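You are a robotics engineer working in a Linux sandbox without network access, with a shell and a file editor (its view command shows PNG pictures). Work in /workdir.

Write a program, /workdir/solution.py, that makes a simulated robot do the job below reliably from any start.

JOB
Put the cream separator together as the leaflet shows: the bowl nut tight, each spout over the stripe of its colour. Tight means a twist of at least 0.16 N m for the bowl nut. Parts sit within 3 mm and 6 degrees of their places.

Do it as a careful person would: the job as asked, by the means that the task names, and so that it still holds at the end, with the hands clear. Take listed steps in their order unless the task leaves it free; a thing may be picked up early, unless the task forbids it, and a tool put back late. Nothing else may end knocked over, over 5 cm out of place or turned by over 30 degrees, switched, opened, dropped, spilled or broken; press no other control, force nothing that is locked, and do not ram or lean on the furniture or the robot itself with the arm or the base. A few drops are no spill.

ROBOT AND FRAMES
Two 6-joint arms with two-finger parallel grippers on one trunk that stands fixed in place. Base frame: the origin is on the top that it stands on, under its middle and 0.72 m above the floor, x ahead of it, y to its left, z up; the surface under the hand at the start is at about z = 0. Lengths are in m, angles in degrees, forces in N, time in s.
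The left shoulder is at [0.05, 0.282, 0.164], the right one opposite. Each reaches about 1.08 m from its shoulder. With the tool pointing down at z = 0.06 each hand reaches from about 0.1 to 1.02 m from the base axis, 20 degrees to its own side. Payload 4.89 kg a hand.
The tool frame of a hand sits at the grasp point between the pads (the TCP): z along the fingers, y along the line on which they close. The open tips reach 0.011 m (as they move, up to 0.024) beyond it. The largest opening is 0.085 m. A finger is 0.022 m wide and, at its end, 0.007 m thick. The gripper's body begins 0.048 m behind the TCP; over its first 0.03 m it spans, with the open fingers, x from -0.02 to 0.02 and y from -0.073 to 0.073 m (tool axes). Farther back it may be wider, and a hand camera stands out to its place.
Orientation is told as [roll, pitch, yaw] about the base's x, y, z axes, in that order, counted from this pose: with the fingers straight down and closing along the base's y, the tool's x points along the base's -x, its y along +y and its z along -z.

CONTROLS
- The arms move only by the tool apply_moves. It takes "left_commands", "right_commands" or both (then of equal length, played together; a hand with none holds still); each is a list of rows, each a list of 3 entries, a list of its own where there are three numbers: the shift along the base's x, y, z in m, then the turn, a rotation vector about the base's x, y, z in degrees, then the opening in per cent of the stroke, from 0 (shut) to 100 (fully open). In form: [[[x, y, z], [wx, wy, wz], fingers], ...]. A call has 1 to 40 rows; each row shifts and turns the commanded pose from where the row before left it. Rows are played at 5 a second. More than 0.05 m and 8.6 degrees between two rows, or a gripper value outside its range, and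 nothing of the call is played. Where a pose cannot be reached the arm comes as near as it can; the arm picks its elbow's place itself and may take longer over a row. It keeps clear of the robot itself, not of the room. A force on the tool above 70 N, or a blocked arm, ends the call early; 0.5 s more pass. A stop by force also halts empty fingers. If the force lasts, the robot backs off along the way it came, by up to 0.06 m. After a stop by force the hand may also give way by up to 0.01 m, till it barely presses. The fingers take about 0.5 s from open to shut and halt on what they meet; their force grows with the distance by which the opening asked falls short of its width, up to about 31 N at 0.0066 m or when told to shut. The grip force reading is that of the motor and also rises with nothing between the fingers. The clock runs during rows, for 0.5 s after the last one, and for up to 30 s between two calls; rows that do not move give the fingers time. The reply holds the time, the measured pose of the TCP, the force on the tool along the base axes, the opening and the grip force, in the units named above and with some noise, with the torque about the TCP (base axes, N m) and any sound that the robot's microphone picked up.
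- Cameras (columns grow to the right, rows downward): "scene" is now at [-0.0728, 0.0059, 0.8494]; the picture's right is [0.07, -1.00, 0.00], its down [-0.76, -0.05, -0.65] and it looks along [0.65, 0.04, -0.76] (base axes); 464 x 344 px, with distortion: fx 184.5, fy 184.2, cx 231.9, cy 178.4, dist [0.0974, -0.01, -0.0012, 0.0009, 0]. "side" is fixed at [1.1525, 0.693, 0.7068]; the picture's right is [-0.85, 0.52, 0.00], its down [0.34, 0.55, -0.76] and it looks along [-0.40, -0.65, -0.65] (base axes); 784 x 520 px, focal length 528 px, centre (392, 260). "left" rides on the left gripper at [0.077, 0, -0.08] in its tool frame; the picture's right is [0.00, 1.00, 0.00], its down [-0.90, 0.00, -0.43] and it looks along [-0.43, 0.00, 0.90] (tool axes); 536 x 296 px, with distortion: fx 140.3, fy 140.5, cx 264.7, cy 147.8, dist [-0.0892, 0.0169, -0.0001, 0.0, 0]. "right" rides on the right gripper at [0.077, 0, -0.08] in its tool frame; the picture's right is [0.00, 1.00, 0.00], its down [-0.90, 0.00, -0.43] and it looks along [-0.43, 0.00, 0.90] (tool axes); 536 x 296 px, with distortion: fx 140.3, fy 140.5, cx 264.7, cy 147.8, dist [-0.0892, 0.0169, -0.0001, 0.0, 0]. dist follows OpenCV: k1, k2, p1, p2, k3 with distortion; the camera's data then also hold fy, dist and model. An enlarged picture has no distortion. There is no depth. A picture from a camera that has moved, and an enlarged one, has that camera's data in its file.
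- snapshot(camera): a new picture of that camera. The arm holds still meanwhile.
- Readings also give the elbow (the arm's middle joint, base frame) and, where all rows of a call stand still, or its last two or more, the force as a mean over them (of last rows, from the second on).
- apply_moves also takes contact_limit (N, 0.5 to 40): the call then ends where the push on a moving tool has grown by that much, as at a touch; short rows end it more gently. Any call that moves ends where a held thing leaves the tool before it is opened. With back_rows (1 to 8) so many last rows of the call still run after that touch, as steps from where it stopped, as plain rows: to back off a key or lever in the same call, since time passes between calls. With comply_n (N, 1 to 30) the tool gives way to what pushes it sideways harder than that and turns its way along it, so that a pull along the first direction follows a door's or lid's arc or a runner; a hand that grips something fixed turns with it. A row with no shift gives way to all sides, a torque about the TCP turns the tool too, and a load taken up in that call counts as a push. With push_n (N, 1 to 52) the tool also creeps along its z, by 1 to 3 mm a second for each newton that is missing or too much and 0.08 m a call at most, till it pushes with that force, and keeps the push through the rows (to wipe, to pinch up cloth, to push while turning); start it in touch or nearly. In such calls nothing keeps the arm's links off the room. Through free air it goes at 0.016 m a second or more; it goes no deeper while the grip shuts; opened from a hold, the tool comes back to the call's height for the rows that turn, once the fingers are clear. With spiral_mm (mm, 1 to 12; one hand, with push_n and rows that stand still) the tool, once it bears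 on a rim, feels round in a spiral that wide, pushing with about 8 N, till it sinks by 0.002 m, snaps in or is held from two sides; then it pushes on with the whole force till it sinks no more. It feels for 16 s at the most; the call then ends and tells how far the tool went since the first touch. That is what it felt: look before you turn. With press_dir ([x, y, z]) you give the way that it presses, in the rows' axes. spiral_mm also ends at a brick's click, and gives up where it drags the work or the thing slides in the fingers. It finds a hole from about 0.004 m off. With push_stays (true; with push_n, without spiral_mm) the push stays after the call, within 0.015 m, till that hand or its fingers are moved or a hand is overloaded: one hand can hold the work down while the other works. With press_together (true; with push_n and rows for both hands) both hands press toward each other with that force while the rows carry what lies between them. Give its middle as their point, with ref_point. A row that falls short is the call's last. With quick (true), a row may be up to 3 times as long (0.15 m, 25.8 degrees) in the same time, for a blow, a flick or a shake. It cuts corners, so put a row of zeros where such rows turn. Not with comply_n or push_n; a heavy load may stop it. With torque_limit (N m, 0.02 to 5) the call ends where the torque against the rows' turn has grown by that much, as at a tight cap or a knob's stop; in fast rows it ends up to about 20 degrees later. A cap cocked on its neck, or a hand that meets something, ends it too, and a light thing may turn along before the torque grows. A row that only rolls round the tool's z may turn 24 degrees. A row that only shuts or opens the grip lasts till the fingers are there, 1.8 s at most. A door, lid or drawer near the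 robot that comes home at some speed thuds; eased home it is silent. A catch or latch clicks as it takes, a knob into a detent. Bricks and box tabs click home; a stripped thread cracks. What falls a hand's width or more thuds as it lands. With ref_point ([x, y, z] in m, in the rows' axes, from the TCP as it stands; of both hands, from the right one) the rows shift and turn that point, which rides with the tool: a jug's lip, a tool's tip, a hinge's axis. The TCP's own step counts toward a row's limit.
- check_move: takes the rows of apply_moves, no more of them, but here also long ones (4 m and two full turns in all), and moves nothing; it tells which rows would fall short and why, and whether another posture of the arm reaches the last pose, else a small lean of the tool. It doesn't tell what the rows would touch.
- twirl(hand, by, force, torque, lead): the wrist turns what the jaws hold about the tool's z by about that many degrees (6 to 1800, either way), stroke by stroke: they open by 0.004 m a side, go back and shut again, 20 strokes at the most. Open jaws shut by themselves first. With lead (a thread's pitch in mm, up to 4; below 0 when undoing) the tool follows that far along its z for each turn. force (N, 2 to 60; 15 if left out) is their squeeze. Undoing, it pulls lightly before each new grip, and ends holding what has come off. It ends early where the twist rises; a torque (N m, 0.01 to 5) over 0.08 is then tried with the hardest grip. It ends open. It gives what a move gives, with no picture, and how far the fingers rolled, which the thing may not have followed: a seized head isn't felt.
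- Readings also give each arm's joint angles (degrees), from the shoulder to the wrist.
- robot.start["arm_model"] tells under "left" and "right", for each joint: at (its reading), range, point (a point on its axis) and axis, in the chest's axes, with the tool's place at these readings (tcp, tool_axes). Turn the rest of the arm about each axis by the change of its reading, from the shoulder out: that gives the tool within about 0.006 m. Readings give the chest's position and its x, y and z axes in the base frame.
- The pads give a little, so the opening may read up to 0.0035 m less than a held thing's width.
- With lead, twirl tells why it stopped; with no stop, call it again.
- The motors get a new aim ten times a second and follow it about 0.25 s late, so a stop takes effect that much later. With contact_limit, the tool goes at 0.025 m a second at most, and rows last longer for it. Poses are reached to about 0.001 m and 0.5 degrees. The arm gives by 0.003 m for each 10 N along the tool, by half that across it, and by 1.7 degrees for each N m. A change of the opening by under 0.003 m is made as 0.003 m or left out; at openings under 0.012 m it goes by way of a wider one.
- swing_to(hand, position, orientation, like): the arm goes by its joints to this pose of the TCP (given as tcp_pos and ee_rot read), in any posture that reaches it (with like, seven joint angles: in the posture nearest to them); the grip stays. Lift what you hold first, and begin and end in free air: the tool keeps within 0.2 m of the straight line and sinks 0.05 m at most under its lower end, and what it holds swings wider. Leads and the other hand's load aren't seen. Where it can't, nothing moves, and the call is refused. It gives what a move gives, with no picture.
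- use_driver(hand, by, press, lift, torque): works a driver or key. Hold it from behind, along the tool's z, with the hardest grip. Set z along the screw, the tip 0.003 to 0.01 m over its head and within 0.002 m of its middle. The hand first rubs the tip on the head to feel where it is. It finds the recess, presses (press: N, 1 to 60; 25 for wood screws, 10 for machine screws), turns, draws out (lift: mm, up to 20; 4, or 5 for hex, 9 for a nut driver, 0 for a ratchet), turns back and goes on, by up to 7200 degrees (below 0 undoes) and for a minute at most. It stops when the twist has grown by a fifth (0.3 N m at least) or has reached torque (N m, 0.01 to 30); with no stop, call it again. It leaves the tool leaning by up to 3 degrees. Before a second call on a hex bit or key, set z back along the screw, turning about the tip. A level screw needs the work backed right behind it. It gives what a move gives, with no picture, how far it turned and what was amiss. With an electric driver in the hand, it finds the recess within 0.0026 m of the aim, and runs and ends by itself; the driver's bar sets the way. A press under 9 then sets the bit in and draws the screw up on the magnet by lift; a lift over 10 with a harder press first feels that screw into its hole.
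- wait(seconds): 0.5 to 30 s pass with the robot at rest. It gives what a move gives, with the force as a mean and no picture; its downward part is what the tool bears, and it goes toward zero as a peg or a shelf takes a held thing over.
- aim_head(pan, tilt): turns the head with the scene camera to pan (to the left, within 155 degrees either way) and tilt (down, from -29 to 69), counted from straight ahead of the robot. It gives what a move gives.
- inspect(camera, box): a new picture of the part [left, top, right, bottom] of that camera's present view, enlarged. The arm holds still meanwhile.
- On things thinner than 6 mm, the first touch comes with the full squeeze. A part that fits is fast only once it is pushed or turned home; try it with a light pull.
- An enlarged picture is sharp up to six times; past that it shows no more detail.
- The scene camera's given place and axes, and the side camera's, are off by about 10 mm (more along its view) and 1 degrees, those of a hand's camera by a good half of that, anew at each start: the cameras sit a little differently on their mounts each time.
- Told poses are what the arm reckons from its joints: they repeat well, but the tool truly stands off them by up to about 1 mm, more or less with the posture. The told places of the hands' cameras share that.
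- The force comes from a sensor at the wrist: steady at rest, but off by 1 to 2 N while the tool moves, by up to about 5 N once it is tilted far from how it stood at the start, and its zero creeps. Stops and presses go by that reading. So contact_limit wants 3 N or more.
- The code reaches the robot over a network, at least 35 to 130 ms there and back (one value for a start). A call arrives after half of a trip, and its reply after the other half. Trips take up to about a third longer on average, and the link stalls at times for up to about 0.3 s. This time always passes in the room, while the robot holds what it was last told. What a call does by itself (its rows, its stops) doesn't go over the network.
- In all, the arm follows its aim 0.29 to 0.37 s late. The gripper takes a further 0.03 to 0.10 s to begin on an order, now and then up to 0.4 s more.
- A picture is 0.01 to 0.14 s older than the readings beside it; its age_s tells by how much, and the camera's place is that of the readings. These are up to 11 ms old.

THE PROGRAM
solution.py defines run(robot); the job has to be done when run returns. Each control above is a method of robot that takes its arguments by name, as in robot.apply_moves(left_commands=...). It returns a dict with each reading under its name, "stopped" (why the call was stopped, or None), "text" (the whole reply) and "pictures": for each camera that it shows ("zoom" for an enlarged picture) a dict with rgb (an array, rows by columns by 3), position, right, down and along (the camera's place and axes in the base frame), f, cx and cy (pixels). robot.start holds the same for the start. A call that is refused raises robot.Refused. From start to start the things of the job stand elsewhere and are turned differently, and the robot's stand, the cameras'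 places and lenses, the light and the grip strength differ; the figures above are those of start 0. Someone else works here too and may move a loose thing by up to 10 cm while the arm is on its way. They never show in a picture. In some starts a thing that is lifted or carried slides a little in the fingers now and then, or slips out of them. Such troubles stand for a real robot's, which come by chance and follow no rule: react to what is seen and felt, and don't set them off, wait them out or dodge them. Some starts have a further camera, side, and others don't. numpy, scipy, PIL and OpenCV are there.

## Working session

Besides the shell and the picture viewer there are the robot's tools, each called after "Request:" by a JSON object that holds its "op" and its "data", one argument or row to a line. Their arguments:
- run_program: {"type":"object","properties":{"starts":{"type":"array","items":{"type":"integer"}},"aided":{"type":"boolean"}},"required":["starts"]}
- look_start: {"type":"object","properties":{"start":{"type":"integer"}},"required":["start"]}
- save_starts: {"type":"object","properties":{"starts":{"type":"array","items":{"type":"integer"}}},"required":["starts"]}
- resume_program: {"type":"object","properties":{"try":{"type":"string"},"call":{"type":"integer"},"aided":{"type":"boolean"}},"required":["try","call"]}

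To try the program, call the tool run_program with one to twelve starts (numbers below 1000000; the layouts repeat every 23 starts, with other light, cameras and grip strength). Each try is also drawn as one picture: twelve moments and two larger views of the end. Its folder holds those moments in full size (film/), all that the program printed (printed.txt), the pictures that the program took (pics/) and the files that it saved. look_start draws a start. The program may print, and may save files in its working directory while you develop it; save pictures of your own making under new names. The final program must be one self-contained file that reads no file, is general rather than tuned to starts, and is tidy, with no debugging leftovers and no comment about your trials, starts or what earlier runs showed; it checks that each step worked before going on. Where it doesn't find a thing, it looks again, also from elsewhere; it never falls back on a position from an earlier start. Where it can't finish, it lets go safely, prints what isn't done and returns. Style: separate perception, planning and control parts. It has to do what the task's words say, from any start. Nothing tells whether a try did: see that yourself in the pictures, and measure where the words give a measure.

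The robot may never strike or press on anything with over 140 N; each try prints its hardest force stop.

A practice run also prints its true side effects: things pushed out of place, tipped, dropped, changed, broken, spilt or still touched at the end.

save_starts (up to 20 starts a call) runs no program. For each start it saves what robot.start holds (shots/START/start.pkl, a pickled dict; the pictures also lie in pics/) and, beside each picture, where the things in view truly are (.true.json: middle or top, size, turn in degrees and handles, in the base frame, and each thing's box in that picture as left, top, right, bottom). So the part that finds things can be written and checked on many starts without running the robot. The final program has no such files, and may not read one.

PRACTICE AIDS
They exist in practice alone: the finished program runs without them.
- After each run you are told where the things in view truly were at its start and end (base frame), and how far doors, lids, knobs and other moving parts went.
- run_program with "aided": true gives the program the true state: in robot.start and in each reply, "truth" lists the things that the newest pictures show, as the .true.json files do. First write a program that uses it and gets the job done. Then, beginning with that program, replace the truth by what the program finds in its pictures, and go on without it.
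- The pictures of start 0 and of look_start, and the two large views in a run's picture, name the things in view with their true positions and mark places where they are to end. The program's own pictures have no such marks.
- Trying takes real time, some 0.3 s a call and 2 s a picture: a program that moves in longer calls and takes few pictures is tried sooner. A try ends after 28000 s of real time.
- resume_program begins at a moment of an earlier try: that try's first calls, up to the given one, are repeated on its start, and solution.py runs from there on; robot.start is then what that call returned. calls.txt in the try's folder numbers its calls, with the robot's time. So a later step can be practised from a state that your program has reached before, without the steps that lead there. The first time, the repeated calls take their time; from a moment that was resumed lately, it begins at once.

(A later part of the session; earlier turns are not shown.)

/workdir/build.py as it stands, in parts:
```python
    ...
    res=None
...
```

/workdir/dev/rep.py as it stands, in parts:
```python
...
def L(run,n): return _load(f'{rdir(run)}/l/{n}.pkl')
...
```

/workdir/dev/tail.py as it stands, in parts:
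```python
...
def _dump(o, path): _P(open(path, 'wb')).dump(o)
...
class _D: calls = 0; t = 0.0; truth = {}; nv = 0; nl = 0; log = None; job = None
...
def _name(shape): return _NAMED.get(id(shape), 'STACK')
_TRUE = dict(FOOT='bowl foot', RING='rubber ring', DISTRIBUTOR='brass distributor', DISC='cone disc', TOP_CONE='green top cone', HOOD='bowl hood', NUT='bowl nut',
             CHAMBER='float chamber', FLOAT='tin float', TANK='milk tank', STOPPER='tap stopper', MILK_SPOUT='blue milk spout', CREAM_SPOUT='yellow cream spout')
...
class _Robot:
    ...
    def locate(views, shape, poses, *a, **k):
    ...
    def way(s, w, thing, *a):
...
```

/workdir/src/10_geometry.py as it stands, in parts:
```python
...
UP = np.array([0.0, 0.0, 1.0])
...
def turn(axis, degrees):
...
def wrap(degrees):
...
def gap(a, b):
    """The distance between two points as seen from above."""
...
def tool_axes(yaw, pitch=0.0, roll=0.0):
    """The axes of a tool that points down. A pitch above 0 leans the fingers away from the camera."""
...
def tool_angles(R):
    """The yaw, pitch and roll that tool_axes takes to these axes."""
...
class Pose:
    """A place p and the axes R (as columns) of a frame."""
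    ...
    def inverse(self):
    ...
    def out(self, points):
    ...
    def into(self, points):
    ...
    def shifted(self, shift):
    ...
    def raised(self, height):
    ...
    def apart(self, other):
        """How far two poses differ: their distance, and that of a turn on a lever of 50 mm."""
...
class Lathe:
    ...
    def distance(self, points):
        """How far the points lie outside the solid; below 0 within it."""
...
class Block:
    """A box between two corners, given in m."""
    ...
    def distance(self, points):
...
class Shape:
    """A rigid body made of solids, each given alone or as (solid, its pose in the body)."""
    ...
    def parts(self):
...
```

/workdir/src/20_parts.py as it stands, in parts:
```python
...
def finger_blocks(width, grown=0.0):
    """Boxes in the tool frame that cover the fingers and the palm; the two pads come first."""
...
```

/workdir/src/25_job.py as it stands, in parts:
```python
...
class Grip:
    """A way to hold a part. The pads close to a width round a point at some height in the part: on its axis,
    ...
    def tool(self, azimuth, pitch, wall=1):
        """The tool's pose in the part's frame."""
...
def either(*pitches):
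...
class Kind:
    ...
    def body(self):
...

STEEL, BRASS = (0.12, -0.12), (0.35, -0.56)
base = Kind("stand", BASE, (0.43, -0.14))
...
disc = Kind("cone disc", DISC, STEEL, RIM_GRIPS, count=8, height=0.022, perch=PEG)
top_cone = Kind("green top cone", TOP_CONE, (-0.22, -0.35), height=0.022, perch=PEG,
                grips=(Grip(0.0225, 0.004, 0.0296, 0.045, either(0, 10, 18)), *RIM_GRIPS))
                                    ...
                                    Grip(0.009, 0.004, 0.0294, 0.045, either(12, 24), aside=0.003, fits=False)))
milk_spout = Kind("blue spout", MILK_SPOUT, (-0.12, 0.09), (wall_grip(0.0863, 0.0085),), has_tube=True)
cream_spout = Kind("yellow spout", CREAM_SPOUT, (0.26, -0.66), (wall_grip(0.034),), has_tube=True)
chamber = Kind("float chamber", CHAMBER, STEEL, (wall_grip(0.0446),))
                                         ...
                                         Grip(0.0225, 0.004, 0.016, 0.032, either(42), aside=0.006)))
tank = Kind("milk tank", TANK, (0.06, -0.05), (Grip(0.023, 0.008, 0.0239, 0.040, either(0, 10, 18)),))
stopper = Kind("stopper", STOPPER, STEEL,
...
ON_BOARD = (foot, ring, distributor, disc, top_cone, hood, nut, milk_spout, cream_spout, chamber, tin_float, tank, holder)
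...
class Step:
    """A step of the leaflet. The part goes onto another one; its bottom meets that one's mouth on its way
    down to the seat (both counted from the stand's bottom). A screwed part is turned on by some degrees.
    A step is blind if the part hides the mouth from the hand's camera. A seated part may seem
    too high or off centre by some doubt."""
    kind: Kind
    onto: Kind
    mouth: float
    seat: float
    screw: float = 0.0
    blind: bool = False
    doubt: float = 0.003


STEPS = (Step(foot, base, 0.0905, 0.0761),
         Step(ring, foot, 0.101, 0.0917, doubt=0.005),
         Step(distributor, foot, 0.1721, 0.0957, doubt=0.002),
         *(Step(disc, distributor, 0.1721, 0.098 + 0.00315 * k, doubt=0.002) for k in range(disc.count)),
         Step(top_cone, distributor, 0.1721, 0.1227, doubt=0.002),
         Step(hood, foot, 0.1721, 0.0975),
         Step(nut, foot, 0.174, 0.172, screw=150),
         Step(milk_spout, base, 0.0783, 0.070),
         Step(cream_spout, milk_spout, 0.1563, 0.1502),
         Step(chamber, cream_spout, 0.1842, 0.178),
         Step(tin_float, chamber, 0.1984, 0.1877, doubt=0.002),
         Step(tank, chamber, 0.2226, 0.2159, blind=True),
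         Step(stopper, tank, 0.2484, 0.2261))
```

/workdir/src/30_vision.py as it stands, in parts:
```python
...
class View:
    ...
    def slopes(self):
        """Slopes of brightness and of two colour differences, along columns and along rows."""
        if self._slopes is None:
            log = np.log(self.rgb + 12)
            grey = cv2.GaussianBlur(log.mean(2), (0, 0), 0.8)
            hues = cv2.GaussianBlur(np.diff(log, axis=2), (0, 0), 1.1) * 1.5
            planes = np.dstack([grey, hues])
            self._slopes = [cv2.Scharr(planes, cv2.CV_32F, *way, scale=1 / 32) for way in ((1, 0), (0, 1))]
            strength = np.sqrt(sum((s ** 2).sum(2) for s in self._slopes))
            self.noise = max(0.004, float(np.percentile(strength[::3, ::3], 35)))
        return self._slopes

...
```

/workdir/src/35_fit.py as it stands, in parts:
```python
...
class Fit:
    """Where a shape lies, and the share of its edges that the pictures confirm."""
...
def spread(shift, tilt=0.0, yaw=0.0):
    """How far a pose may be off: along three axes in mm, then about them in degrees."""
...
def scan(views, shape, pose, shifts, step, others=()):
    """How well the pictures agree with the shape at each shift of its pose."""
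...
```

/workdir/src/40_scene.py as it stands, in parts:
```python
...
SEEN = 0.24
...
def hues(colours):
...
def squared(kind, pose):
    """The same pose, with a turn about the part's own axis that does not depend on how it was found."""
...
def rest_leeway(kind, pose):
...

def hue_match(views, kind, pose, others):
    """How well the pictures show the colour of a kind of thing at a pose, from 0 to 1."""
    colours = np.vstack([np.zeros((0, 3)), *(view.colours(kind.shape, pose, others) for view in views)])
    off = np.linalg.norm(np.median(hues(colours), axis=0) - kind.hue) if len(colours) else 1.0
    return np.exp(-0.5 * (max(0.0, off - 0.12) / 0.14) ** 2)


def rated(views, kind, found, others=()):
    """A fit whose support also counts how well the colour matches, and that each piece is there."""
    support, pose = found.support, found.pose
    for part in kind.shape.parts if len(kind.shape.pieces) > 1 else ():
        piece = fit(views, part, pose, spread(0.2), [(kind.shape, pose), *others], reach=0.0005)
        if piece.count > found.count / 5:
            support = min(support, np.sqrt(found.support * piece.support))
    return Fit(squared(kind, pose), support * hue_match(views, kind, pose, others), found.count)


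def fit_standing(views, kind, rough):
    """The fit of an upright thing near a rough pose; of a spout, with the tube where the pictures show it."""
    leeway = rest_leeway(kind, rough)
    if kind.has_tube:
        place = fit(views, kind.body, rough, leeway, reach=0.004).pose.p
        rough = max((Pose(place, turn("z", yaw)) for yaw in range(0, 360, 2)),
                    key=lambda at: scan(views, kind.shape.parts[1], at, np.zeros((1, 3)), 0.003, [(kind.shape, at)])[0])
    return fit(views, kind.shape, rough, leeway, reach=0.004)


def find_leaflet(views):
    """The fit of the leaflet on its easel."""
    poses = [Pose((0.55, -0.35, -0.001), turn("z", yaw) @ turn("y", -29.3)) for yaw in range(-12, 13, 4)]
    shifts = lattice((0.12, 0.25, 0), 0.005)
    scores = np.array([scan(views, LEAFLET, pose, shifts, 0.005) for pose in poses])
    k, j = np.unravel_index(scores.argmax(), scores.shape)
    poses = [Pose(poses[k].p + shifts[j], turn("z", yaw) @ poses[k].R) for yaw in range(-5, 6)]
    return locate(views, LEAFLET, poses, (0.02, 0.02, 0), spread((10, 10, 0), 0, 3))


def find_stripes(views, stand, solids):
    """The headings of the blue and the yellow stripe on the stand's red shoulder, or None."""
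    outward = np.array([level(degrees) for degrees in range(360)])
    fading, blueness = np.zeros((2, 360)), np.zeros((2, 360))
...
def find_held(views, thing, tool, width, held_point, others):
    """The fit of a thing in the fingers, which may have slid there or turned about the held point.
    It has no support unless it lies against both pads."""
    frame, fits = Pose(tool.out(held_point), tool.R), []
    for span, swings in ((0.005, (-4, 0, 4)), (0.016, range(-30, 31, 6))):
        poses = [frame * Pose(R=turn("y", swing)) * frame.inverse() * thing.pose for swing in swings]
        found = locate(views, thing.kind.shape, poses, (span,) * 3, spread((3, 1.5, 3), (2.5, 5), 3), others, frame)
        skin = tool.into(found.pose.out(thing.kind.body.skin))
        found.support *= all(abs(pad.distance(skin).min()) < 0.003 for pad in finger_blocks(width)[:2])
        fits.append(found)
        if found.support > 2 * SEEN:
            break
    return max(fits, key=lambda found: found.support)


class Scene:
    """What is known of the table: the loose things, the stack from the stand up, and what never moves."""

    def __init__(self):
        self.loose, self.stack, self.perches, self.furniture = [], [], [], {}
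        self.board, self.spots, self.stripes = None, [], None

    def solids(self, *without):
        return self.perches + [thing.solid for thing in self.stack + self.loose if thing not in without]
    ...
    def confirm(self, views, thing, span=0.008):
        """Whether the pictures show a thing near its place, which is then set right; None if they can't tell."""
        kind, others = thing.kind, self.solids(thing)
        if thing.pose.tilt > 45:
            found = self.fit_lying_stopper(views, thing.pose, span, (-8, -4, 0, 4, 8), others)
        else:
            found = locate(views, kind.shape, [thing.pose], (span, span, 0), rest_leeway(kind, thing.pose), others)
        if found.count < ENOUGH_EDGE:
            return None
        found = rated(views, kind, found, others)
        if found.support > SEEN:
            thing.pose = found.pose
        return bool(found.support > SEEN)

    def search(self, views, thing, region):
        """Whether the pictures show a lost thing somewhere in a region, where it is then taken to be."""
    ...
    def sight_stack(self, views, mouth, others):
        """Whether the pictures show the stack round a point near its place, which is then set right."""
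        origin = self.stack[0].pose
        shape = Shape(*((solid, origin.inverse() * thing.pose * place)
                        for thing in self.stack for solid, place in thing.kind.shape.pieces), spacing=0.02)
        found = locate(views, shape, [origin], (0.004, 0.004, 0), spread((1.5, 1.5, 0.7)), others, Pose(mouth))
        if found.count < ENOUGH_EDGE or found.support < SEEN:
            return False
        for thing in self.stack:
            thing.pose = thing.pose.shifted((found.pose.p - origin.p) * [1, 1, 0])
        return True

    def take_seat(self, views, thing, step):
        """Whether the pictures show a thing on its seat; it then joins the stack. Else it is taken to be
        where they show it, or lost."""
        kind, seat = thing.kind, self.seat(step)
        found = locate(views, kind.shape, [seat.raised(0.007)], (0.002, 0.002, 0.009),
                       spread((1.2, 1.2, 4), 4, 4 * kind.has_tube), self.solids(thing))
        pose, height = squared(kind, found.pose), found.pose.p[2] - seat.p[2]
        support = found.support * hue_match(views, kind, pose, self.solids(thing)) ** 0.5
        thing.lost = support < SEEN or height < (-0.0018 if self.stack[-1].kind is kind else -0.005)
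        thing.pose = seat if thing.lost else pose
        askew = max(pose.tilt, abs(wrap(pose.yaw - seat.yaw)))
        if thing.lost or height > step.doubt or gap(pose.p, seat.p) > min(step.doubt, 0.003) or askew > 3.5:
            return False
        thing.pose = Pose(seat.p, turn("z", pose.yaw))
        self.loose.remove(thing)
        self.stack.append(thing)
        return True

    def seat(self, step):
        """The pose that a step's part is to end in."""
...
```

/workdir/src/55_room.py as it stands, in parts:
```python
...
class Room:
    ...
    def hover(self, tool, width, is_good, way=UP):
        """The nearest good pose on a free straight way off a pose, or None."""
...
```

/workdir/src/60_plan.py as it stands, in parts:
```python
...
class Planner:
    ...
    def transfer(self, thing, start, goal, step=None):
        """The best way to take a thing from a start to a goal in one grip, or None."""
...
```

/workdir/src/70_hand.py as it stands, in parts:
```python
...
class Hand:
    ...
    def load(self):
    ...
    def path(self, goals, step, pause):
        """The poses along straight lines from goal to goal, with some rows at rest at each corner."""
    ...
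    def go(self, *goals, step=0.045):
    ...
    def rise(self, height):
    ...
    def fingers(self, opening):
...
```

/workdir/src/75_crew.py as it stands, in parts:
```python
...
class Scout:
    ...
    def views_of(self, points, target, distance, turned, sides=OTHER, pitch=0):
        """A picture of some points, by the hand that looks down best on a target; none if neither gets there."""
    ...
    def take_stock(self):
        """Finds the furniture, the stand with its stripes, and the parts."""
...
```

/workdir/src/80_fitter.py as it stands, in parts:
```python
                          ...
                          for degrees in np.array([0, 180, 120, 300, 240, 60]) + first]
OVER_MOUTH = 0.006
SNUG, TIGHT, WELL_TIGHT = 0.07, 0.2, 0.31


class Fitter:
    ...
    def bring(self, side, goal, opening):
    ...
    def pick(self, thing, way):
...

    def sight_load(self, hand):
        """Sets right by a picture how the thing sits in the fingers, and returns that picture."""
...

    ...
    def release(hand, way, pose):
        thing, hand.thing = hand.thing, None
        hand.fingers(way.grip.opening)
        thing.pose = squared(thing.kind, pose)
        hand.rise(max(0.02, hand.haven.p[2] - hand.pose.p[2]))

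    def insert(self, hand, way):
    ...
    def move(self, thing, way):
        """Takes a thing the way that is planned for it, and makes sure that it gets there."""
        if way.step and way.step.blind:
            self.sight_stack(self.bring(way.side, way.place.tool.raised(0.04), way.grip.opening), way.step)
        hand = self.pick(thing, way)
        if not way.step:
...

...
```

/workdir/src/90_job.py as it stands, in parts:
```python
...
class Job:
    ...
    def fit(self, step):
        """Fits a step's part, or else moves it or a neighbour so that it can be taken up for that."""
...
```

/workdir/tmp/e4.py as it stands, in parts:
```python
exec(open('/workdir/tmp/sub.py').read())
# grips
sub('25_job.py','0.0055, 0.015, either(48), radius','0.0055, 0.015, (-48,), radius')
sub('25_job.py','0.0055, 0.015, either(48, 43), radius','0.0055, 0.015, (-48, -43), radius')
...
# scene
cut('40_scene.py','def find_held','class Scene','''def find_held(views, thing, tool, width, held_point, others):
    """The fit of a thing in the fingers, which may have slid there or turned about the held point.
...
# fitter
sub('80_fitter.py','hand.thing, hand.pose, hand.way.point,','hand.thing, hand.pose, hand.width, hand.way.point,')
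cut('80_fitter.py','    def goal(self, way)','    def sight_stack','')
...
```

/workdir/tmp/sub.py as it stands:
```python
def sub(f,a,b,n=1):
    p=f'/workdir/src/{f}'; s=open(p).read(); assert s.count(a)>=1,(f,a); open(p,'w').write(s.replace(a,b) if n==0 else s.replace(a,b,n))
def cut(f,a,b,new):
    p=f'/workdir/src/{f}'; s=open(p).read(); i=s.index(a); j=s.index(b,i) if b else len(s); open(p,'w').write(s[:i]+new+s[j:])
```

```bash
cd /workdir && for d in runs/024_start56 runs/024_start59; do echo "## $d"; grep -B3 -A14 "slipped out" $d/dev.txt | grep -E "slipped|search|left the tool|take_seat|fitting|relay" | cut -c1-170; done; grep -h "left the tool" runs/*/dev.txt | cut -c1-130
```

```text
## runs/024_start56
  76  159.8     r 7 (647.5,-386.2,175.1) [-0.2  0.5  0.2] w26.7 F[-0.6, 0.8, -0.3] Mz-0.01 STOP stopped in row 5 (right hand): the held thing left the tool; the commanded
  76  159.8 !!!! it slipped out of the fingers
  82  167.4 search L20 bowl hood True (650.1,-384.5,9.2) tilt 0 | true(-0.1,-1.5,1.0) tilt 0 [0.6s]
  82  167.4 fitting rubber ring NONE [0.4s]
  82  167.4 fitting rubber ring right [ 75. -48.  -0.]>[105. -48.   0.] from (657.7,-485.3,22.0) drop 0.008 c0.7,1.7 [0.9s]
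  82  167.4 fitting rubber ring NONE [0.6s]
  82  167.4 fitting rubber ring NONE [0.5s]
  82  167.4 fitting rubber ring NONE [0.5s]
  82  167.4 fitting rubber ring NONE [0.5s]
  82  167.4 fitting rubber ring NONE [0.3s]
  82  167.4 fitting rubber ring NONE [0.5s]
  82  167.4 relay rubber ring right [ 75. -48.   0.]>[ 75. -48.  -0.] from (657.7,-485.3,20.6) drop 0.000 c0.7,0.5 [4.4s]
 445  789.0     l 7 (863.5,223.0,168.5) [ 59.9 -19.7   0.4] w0.0 F[-0.6, 0.8, -0.5] Mz0.03 STOP stopped in row 7 (left hand): the held thing left the tool; the commanded 
 445  789.0 !!!! it slipped out of the fingers
 451  798.7 search L170 yellow spout True (825.8,204.0,9.9) tilt 0 [5.6s]
 451  798.7 fitting float chamber left [ 75. -20.  -0.]>[ 60. -20.   0.] from (909.0,65.8,10.1) drop 0.000 c0.0,0.0 [0.5s]
 451  798.7 fitting float left [-45.  28.  -0.]>[-45.  28.  -0.] from (908.7,-52.2,9.3) drop 0.000 c0.0,0.0 [0.5s]
 451  798.7 fitting milk tank left [60. 10. -0.]>[-15.  10.   0.] from (712.1,323.1,8.8) drop 0.000 c0.0,0.0 [0.5s]
 451  798.7 fitting stopper left [-15. -23. -12.]>[-12.  55.  -0.] from (539.3,158.5,7.5) drop 0.000 c0.4,0.0 [2.5s]
 451  798.7 fitting yellow spout left [ 72. -20.  -0.]>[ 90. -20.   0.] from (825.8,204.0,9.9) drop 0.000 c0.0,0.0 [0.5s]
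 518  911.2     l 9 (709.8,320.3,191.7) [60.1  9.6 -0.1] w11.7 F[-0.1, -0.7, -0.5] Mz-0.03 STOP heard: thud stopped in row 8 (left hand): the held thing left the tool; th
 518  911.2 !!!! it slipped out of the fingers
 524  924.1 search L197 milk tank True (711.8,322.9,9.5) tilt 0 | true(-0.8,-0.9,0.2) tilt 0 [1.1s]
 524  924.1 fitting stopper left [-15. -23. -12.]>[-12.  55.  -0.] from (539.3,158.5,7.5) drop 0.000 c0.4,0.0 [2.0s]
 524  924.1 fitting milk tank left [60. 10. -0.]>[-15.  10.   0.] from (711.8,322.9,9.5) drop 0.000 c0.0,0.0 [0.5s]
## runs/024_start59
 270  480.9     r 7 (654.8,-270.3,187.8) [14.8  0.1 -0. ] w26.3 F[-0.2, 0.2, -0.2] Mz0.01 STOP stopped in row 6 (right hand): the held thing left the tool; the commanded 
 270  480.9 !!!! it slipped out of the fingers
 276  489.1 search L121 bowl hood True (636.7,-313.5,10.2) tilt 0 | true(1.3,0.5,-0.1) tilt 0 [0.7s]
 276  489.1 fitting bowl hood right [15.  0. -0.]>[15. -0.  0.] from (636.7,-313.5,10.2) drop 0.000 c0.0,0.0 [0.9s]
 120  245.8     r 7 (822.1,-125.5,141.8) [15.   0.2 -0.3] w10.4 F[-0.6, -0.1, -0.1] Mz-0.03 STOP stopped in row 5 (right hand): th
 476  832.5     l 7 (570.5,50.5,118.0) [-35.3  29.4   0.3] w10.5 F[0.8, 1.2, 0.6] Mz-0.11 STOP stopped in row 5 (left hand): the h
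 413  807.7     l 14 (726.4,-214.5,278.2) [-74.9  19.9   0.1] w0.0 F[-0.2, -1.3, 2.6] Mz-0.03 STOP stopped in row 11 (left hand): 
 263  493.0     r 14 (720.8,-114.5,237.0) [-59.9  30.3   0.3] w45.6 F[-1.3, -1.5, 1.7] Mz0.11 STOP stopped in row 10 (right hand):
  76  159.8     r 7 (647.5,-386.2,175.1) [-0.2  0.5  0.2] w26.7 F[-0.6, 0.8, -0.3] Mz-0.01 STOP stopped in row 5 (right hand): the
 445  789.0     l 7 (863.5,223.0,168.5) [ 59.9 -19.7   0.4] w0.0 F[-0.6, 0.8, -0.5] Mz0.03 STOP stopped in row 7 (left hand): the 
 518  911.2     l 9 (709.8,320.3,191.7) [60.1  9.6 -0.1] w11.7 F[-0.1, -0.7, -0.5] Mz-0.03 STOP heard: thud stopped in row 8 (left
 270  480.9     r 7 (654.8,-270.3,187.8) [14.8  0.1 -0. ] w26.3 F[-0.2, 0.2, -0.2] Mz0.01 STOP stopped in row 6 (right hand): the 
```

```bash
cd /workdir && cp -r src tmp/src_bak3 && cat > tmp/e5.py <<'E'
exec(open('/workdir/tmp/sub.py').read())
sub('30_vision.py',"log = np.log(self.rgb + 12)","log = np.log(self.rgb + 12) - 0.5 * np.log(270 - self.rgb)")
# colours
sub('25_job.py',"STEEL, BRASS = (0.12, -0.12), (0.35, -0.56)","STEEL, BRASS = (0.09, -0.10), (0.33, -0.53)")
sub('25_job.py',"(-0.22, -0.35)","(-0.25, -0.34)")
sub('25_job.py',"(-0.12, 0.09)","(-0.15, 0.11)")
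sub('25_job.py',"(0.26, -0.66)","(0.22, -0.67)")
cut('40_scene.py','def hue_match','def find_leaflet','''def hue_match(views, kind, pose, others):
    """How well the pictures show the colour of a kind of thing at a pose, from 0 to 1. Colours fade in a glare."""
    colours = np.vstack([np.zeros((0, 3)), *(view.colours(kind.shape, pose, others) for view in views)])
    if not len(colours):
        return 0.0
    glare = colours.max(1)
    dull = glare <= max(150, np.percentile(glare, 20))
    fade = np.clip((250 - np.median(glare[dull])) / 100, 0.3, 1)
    off = np.linalg.norm(np.median(hues(colours[dull]), axis=0) - fade * np.array(kind.hue))
    return np.exp(-0.5 * (max(0.0, off - 0.12) / 0.14) ** 2)


def piece_fit(views, shape, piece, pose, others):
    """How well the pictures show one piece of a shape."""
    return fit(views, piece, pose, spread(0.2), [(shape, pose), *others], reach=0.0005)


def rated(views, kind, found, others=()):
    """A fit whose support also counts how well the colour matches, and that each piece is there."""
    support, pose = found.support, found.pose
    for part in kind.shape.parts if len(kind.shape.pieces) > 1 else ():
        piece = piece_fit(views, kind.shape, part, pose, others)
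        if piece.count > found.count / 5:
            support = min(support, np.sqrt(found.support * piece.support))
    return Fit(squared(kind, pose), support * hue_match(views, kind, pose, others), found.count)


def turned_to_tube(views, kind, pose, turns, step, others=()):
    """A spout's pose, turned about its axis to where the pictures show its tube; unturned if they don't."""
    poses = [pose * Pose(R=turn("z", degrees)) for degrees in turns]
    scores = [scan(views, kind.shape.parts[1], at, np.zeros((1, 3)), step, [(kind.shape, at), *others])[0] for at in poses]
    return poses[np.argmax(scores)] if max(scores) > 0.08 else pose


def locate_part(views, kind, poses, spans, leeway, others, frame=None):
    """Locates a kind of thing as any shape, but minds that a spout's tube may be turned further off."""
    found = locate(views, kind.shape, poses, spans, leeway, others, frame)
    if not kind.has_tube or not views:
        return found
    pose = turned_to_tube(views, kind, found.pose, np.arange(-15, 15.1, 0.5), 0.001, others)
    return max(found, fit(views, kind.shape, pose, leeway, others, frame), key=lambda one: one.support)


def fit_standing(views, kind, rough):
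    """The fit of an upright thing near a rough pose."""
    leeway = rest_leeway(kind, rough)
    if kind.has_tube:
        rough = turned_to_tube(views, kind, fit(views, kind.body, rough, leeway, reach=0.004).pose, range(0, 360, 2), 0.003)
    return fit(views, kind.shape, rough, leeway, reach=0.004)


''')
cut('40_scene.py','''        found = locate(views, thing.kind.shape, poses, (span,) * 3''','''class Scene:''','''        found = locate_part(views, thing.kind, poses, (span,) * 3, spread((3, 1.5, 3), (2.5, 5), 3), others, frame)
        skin = tool.into(found.pose.out(thing.kind.body.skin))
        found.support *= all(abs(pad.distance(skin).min()) < 0.003 for pad in finger_blocks(width)[:2])
        fits.append(found)
        if found.support > 2 * SEEN:
            break
    return fits[-1] if fits[-1].support > fits[0].support + 0.1 else fits[0]


''')
sub('40_scene.py',"found = locate(views, kind.shape, [thing.pose], (span, span, 0), rest_leeway(kind, thing.pose), others)","found = locate_part(views, kind, [thing.pose], (span, span, 0), rest_leeway(kind, thing.pose), others)")
sub('40_scene.py','''        origin = self.stack[0].pose
        shape = Shape(*((solid, origin.inverse() * thing.pose * place)
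                        for thing in self.stack for solid, place in thing.kind.shape.pieces), spacing=0.02)
''','''        origin = self.stack[0].pose
        shape = Shape(*((solid, origin.inverse() * thing.pose * place) for thing in self.stack if thing.kind is not disc
                        for solid, place in thing.kind.shape.pieces), spacing=0.02)
        others = others + [thing.solid for thing in self.stack if thing.kind is disc]
''')
sub('40_scene.py','''"""Whether the pictures show the stack round a point near its place, which is then set right."""''','''"""Whether the pictures show the stack round a point near its place, which is then set right.
        The discs are left out of that: their rims lie too close together to be told apart."""''')
cut('40_scene.py','''        kind, seat = thing.kind, self.seat(step)
        found = locate(views''','''        thing.lost = support''','''        kind, seat, others = thing.kind, self.seat(step), self.solids(thing)
        for span in (0.002, 0.007):
            found = locate_part(views, kind, [seat.raised(0.007)], (span, span, 0.009), spread((1.2, 1.2, 4), 4, 4 * kind.has_tube), others)
            if found.support > 1.5 * SEEN:
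                break
        pose, height = squared(kind, found.pose), found.pose.p[2] - seat.p[2]
        support = found.support * hue_match(views, kind, pose, others) ** 0.5
        if kind.has_tube:
            support = min(support, piece_fit(views, kind.shape, kind.shape.parts[1], pose, others).support)
''')
# blind steps
sub('25_job.py',"Step(hood, foot, 0.1721, 0.0975)","Step(hood, foot, 0.1721, 0.0975, blind=True)")
sub('25_job.py',"0.1563, 0.1502)","0.1563, 0.1502, blind=True)")
sub('25_job.py',"0.1842, 0.178)","0.1842, 0.178, blind=True)")
sub('25_job.py',"0.2484, 0.2261)","0.2484, 0.2261, blind=True)")
sub('25_job.py',"A step is blind if the part hides the mouth from the hand's camera.","A step is blind if the hand's camera does not see the mouth well while the part is held.")
sub('25_job.py',"(Grip(0.023, 0.008, 0.0239, 0.040, either(0, 10, 18)),))","(Grip(0.023, 0.008, 0.0239, 0.040, (0, 10, -10, -18)),\n                                               Grip(0.023, 0.008, 0.0239, 0.040, (18,), fits=False)))")
sub('80_fitter.py','''        if way.step and way.step.blind:
            self.sight_stack(self.bring(way.side, way.place.tool.raised(0.04), way.grip.opening), way.step)
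''','''        if way.step and way.step.blind:
            self.preview(way)
''')
sub('80_fitter.py','''    def sight_load(self, hand):''','''    def preview(self, way):
        """Looks at the stack with the empty hand, from about where that is going to hold the part."""
        yaw, pitch, _ = tool_angles(way.place.tool.R)
        if self.crew.bring(way.side, Pose(way.place.tool.p + UP * 0.05, tool_axes(yaw, np.clip(pitch, -20, 20))), way.grip.opening):
            self.sight_stack(self.crew.hands[way.side], way.step)

    def sight_load(self, hand):''')
sub('80_fitter.py','''        thing, hand.thing = hand.thing, None
        hand.fingers(way.grip.opening)
''','''        thing, hand.thing = hand.thing, None
        if not way.place.drop:
            hand.rise(SPRING)
        hand.fingers(way.grip.opening)
''')
sub('80_fitter.py',"OVER_MOUTH = 0.006\n","OVER_MOUTH = 0.006\nSPRING = 0.0013\n")
E
python3 tmp/e5.py && python3 build.py && cat > tmp/v8.py <<'E'
exec(open('/workdir/tmp/u1.py').read())
import re,os
KIND={k.shape:k for k in (*ON_BOARD,stopper)}
for d in sorted(glob.glob('/workdir/runs/02[34]_*')):
    run=os.path.basename(d); o=[]
    for l in open(d+'/dev.txt'):
        m=re.search(r'L(\d+) (take_seat|find_held) (\S+SPOUT) s(\S+).* yaw(\S+)( .*yaw (\S+))?',l)
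        if not m or (m[2]=='find_held' and 'CREAM' in m[3]): continue
        who,views,shape,poses,a,k,f=L(run,int(m[1])); kind=KIND[shape]; t=time.time()
        g=locate_part(views,kind,poses,*a); p=piece_fit(views,shape,shape.parts[1],g.pose,a[2])
        o.append(f'{m[2][0]}{m[3][0]} {m[5]}>{g.pose.yaw:.1f}'+(f'[{m[7]}]' if m[7] else '')+(f' p{p.support:.2f}/{p.count}' if who=='take_seat' else ''))
    print(run[2:],' '.join(o),f'{time.time()-t:.1f}s' if o else '',flush=True)
E
python3 tmp/v8.py
```

```text
2250 lines
3_start35  
3_start38 fM -88.8>-88.3[-87.0] fM -89.8>-89.5[-89.0] tM -89.1>-89.0[-89.0] p0.67/91 tC 90.8>88.7 p0.78/96 0.4s
3_start39 fM -90.4>-90.4[-90.0] fM -89.9>-89.9[-90.0] tM -89.9>-89.9[-90.0] p0.60/83 tC 89.4>89.2 p0.04/74 tC 90.5>90.7 p0.08/162 tC 89.9>89.8 p0.83/81 0.3s
3_start42 fM -89.7>-91.4[-91.0] fM -90.4>-90.7[-91.0] fM -90.9>-91.7[-91.0] fM -89.7>-89.9[-90.0] tM -90.2>-90.2[-90.0] p0.69/87 tC 89.5>84.8 p0.68/92 0.3s
3_start51 fM -89.5>-89.5[-90.0] fM -90.0>-90.0[-90.0] tM -90.2>-90.2[-90.0] p0.49/91 tC 89.5>89.5 p0.00/0 0.2s
3_start53  
3_start56 fM -89.6>-89.6[-89.0] fM -90.0>-90.5[-90.0] tM -90.0>-90.0[-90.0] p0.80/69 tC 90.5>90.5 p0.77/22 0.3s
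3_start57  
3_start60 fM -88.7>-89.9[-90.0] fM -89.4>-90.9[-90.0] tM -89.7>-89.8[-90.0] p0.42/101 tC 89.5>89.6 p0.53/110 0.3s
3_start63 fM -89.9>-91.6[-92.0] fM -90.4>-91.8[-92.0] tM -90.1>-91.2[-92.0] p0.62/65 tC 91.7>88.2 p0.41/133 0.3s
3_start64 fM -90.2>-91.6[-92.0] fM -89.9>-91.5[-92.0] tM -89.9>-91.7[-92.0] p0.62/84 tC 89.7>89.7 p0.39/123 0.3s
4_start39 fM -89.8>-89.8[-90.0] fM -90.2>-90.2[-90.0] tM -89.8>-89.8[-90.0] p0.60/83 tC 88.7>87.8 p0.61/91 0.3s
4_start47 fM -90.2>-90.2[-90.0] fM -90.1>-90.1[-90.0] tM -90.2>-90.2[-90.0] p0.73/83 tC 90.4>90.4 p0.82/82 0.3s
4_start48 fM -90.7>-91.5[-90.0] fM -90.5>-90.7[-90.0] fM -90.0>-90.1[-89.0] tM -89.6>-89.6[-89.0] p0.74/89 0.3s
4_start49 fM -89.7>-89.4[-89.0] fM -89.5>-89.5[-89.0] tM -89.9>-89.9[-90.0] p0.12/64 tC 88.4>91.0 p0.83/23 0.3s
4_start50 fM -88.9>-88.9[-89.0] fM -89.2>-89.2[-89.0] tM -88.1>-88.0[-89.0] p0.80/87 tC 90.5>86.7 p0.80/19 0.3s
4_start53 fM -89.4>-90.1[-90.0] fM -89.0>-89.2[-89.0] tM -89.1>-89.0[-89.0] p0.56/92 tC 90.3>90.3 p0.78/81 0.3s
4_start54 fM -89.2>-88.6[-88.0] fM -89.4>-89.1[-89.0] fM -89.7>-89.7[-89.0] tM -89.5>-88.9[-89.0] p0.42/94 tC 90.6>87.3 p0.73/19 0.3s
4_start55 fM -90.1>-90.1[-89.0] fM -90.1>-90.1[-89.0] tM -89.2>-88.9[-89.0] p0.77/36 tC 89.8>89.8 p0.43/114 0.3s
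4_start56 fM -90.2>-88.0[-89.0] fM -89.7>-88.4[-88.0] tM -90.2>-88.6[-89.0] p0.57/79 tC 90.7>90.7 p0.00/0 0.2s
4_start57 fM -89.8>-88.1[-88.0] fM -88.8>-86.9[-87.0] tM -88.7>-86.9[-87.0] p0.69/73 tC 89.0>88.9 p0.78/19 0.3s
4_start59 fM -90.2>-90.2[-88.0] fM -89.9>-89.9[-87.0] fM -90.1>-90.1[-87.0] tM -89.7>-87.4[-87.0] p0.74/44 tC 89.4>89.4 p0.70/87 0.3s
4_start61 fM -89.7>-91.9[-92.0] fM -89.9>-92.2[-92.0] tM -89.5>-92.4[-92.0] p0.71/81 tC 89.0>88.3 p0.73/94 0.3s
```

```bash
cd /workdir && python3 - <<'E'
exec(open('/workdir/tmp/sub.py').read())
sub('40_scene.py','''        askew = max(pose.tilt, abs(wrap(pose.yaw - seat.yaw)))
''','''        askew = pose.tilt > 3.5 or kind.has_tube and abs(wrap(pose.yaw - seat.yaw)) > 2.8
''')
sub('40_scene.py',"or askew > 3.5:","or askew:")
E
cat > tmp/x_drop.py <<'E'
def experiment(job):
    scene, planner, crew, scout, fitter = job.scene, job.crew.planner, job.crew, job.scout, job.fitter
    scout.take_stock(); scout.check_round = lambda *a: None
    rng = np.random.default_rng(int(abs(scene.stack[0].pose.p[0]) * 1e7)); out = []
    names = {**_TRUE}; order = [top_cone, disc, disc, distributor, disc, foot, nut, hood, ring, disc, tin_float, chamber, cream_spout, milk_spout, tank]
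    for kind in order:
        things = [t for t in scene.loose if t.kind is kind and not getattr(t, 'done', 0)]
        if not things: continue
        thing = things[rng.integers(len(things))]; thing.done = 1; step = next(s for s in STEPS if s.kind is kind)
        way = planner.transfer(thing, thing.pose, Pose(scene.stack[0].pose.p + UP * .13, turn('z', scene.stripes.get(kind, 0))), step)
        if not way: print(kind.name, 'no way'); continue
        try:
            hand = fitter.pick(thing, way); origin = way.start.p; carried = rng.random() < .3
            to = hand.pose.shifted([*rng.normal(0, .004, 2), -rng.uniform(0, .04)])
            if carried: to = Pose(hand.pose.p + (way.place.hover.p + UP * .05 - hand.pose.p) * rng.uniform(.3, .7), hand.pose.R)
            to = Pose(to.p, to.R @ turn('y', rng.normal(0, 4)) @ turn('x', rng.normal(0, 2)))
            hand.go(to); spot = thing.middle * [1, 1, 0]; height = thing.pose.p[2]; at = thing.pose
            hand.thing = None; hand.fingers(way.grip.width + .005); hand.rise(.03)
            near = Block(spot - [0.14, 0.14, 0], spot + [0.14, 0.14, 0.05]); views = []; truths = []
            for turned in (0, 120, -120):
                views += scout.views_of(near.corners, spot, 0.3, turned); truths += _D.truth
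            name = _TRUE[_name(kind.shape)]; known = [t.middle for t in scene.loose if t is not thing and t.kind is kind]
            ts = [t for t in truths if t['name'] == name and all(np.linalg.norm(k - t['centre']) > .012 for k in known)]
            t = min(ts, key=lambda t: gap(t['centre'], spot), default=None)
            print(f"{kind.name:15s} {'carry' if carried else 'lift '} h{height:.2f}", t and f"off {gap(t['centre'], spot) * 1000:.0f} z{t['centre'][2] * 1000:.0f} tilt {t['tilt']}")
            _dump(dict(scene=vars(scene), thing=thing, at=at, views=views, truth=t, truths=truths, calls=_D.calls), f'c/drop{len(out)}.pkl'); out.append(t)
            if t: thing.pose = Pose(np.array(t['centre']) - kind.shape.middle)
            else: scene.loose.remove(thing)
        except Trouble as e:
            print(kind.name, 'trouble', e); h = crew.hands[way.side]; h.thing = None; h.fingers(way.grip.opening); h.rise(.08)
E
python3 build.py exp=tmp/x_drop.py; python3 -c "
import pickle; print(pickle.load(open('/workdir/runs/024_start50/c/start.pkl','rb'))['truth'][0])"
```

```text
2250 lines
{'name': 'bowl foot', 'centre': [0.651, -0.26, 0.058], 'size': [0.072, 0.072, 0.096], 'yaw': 90.0, 'tilt': 0, 'foot_top_z': [0.01, 0.106]}
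```

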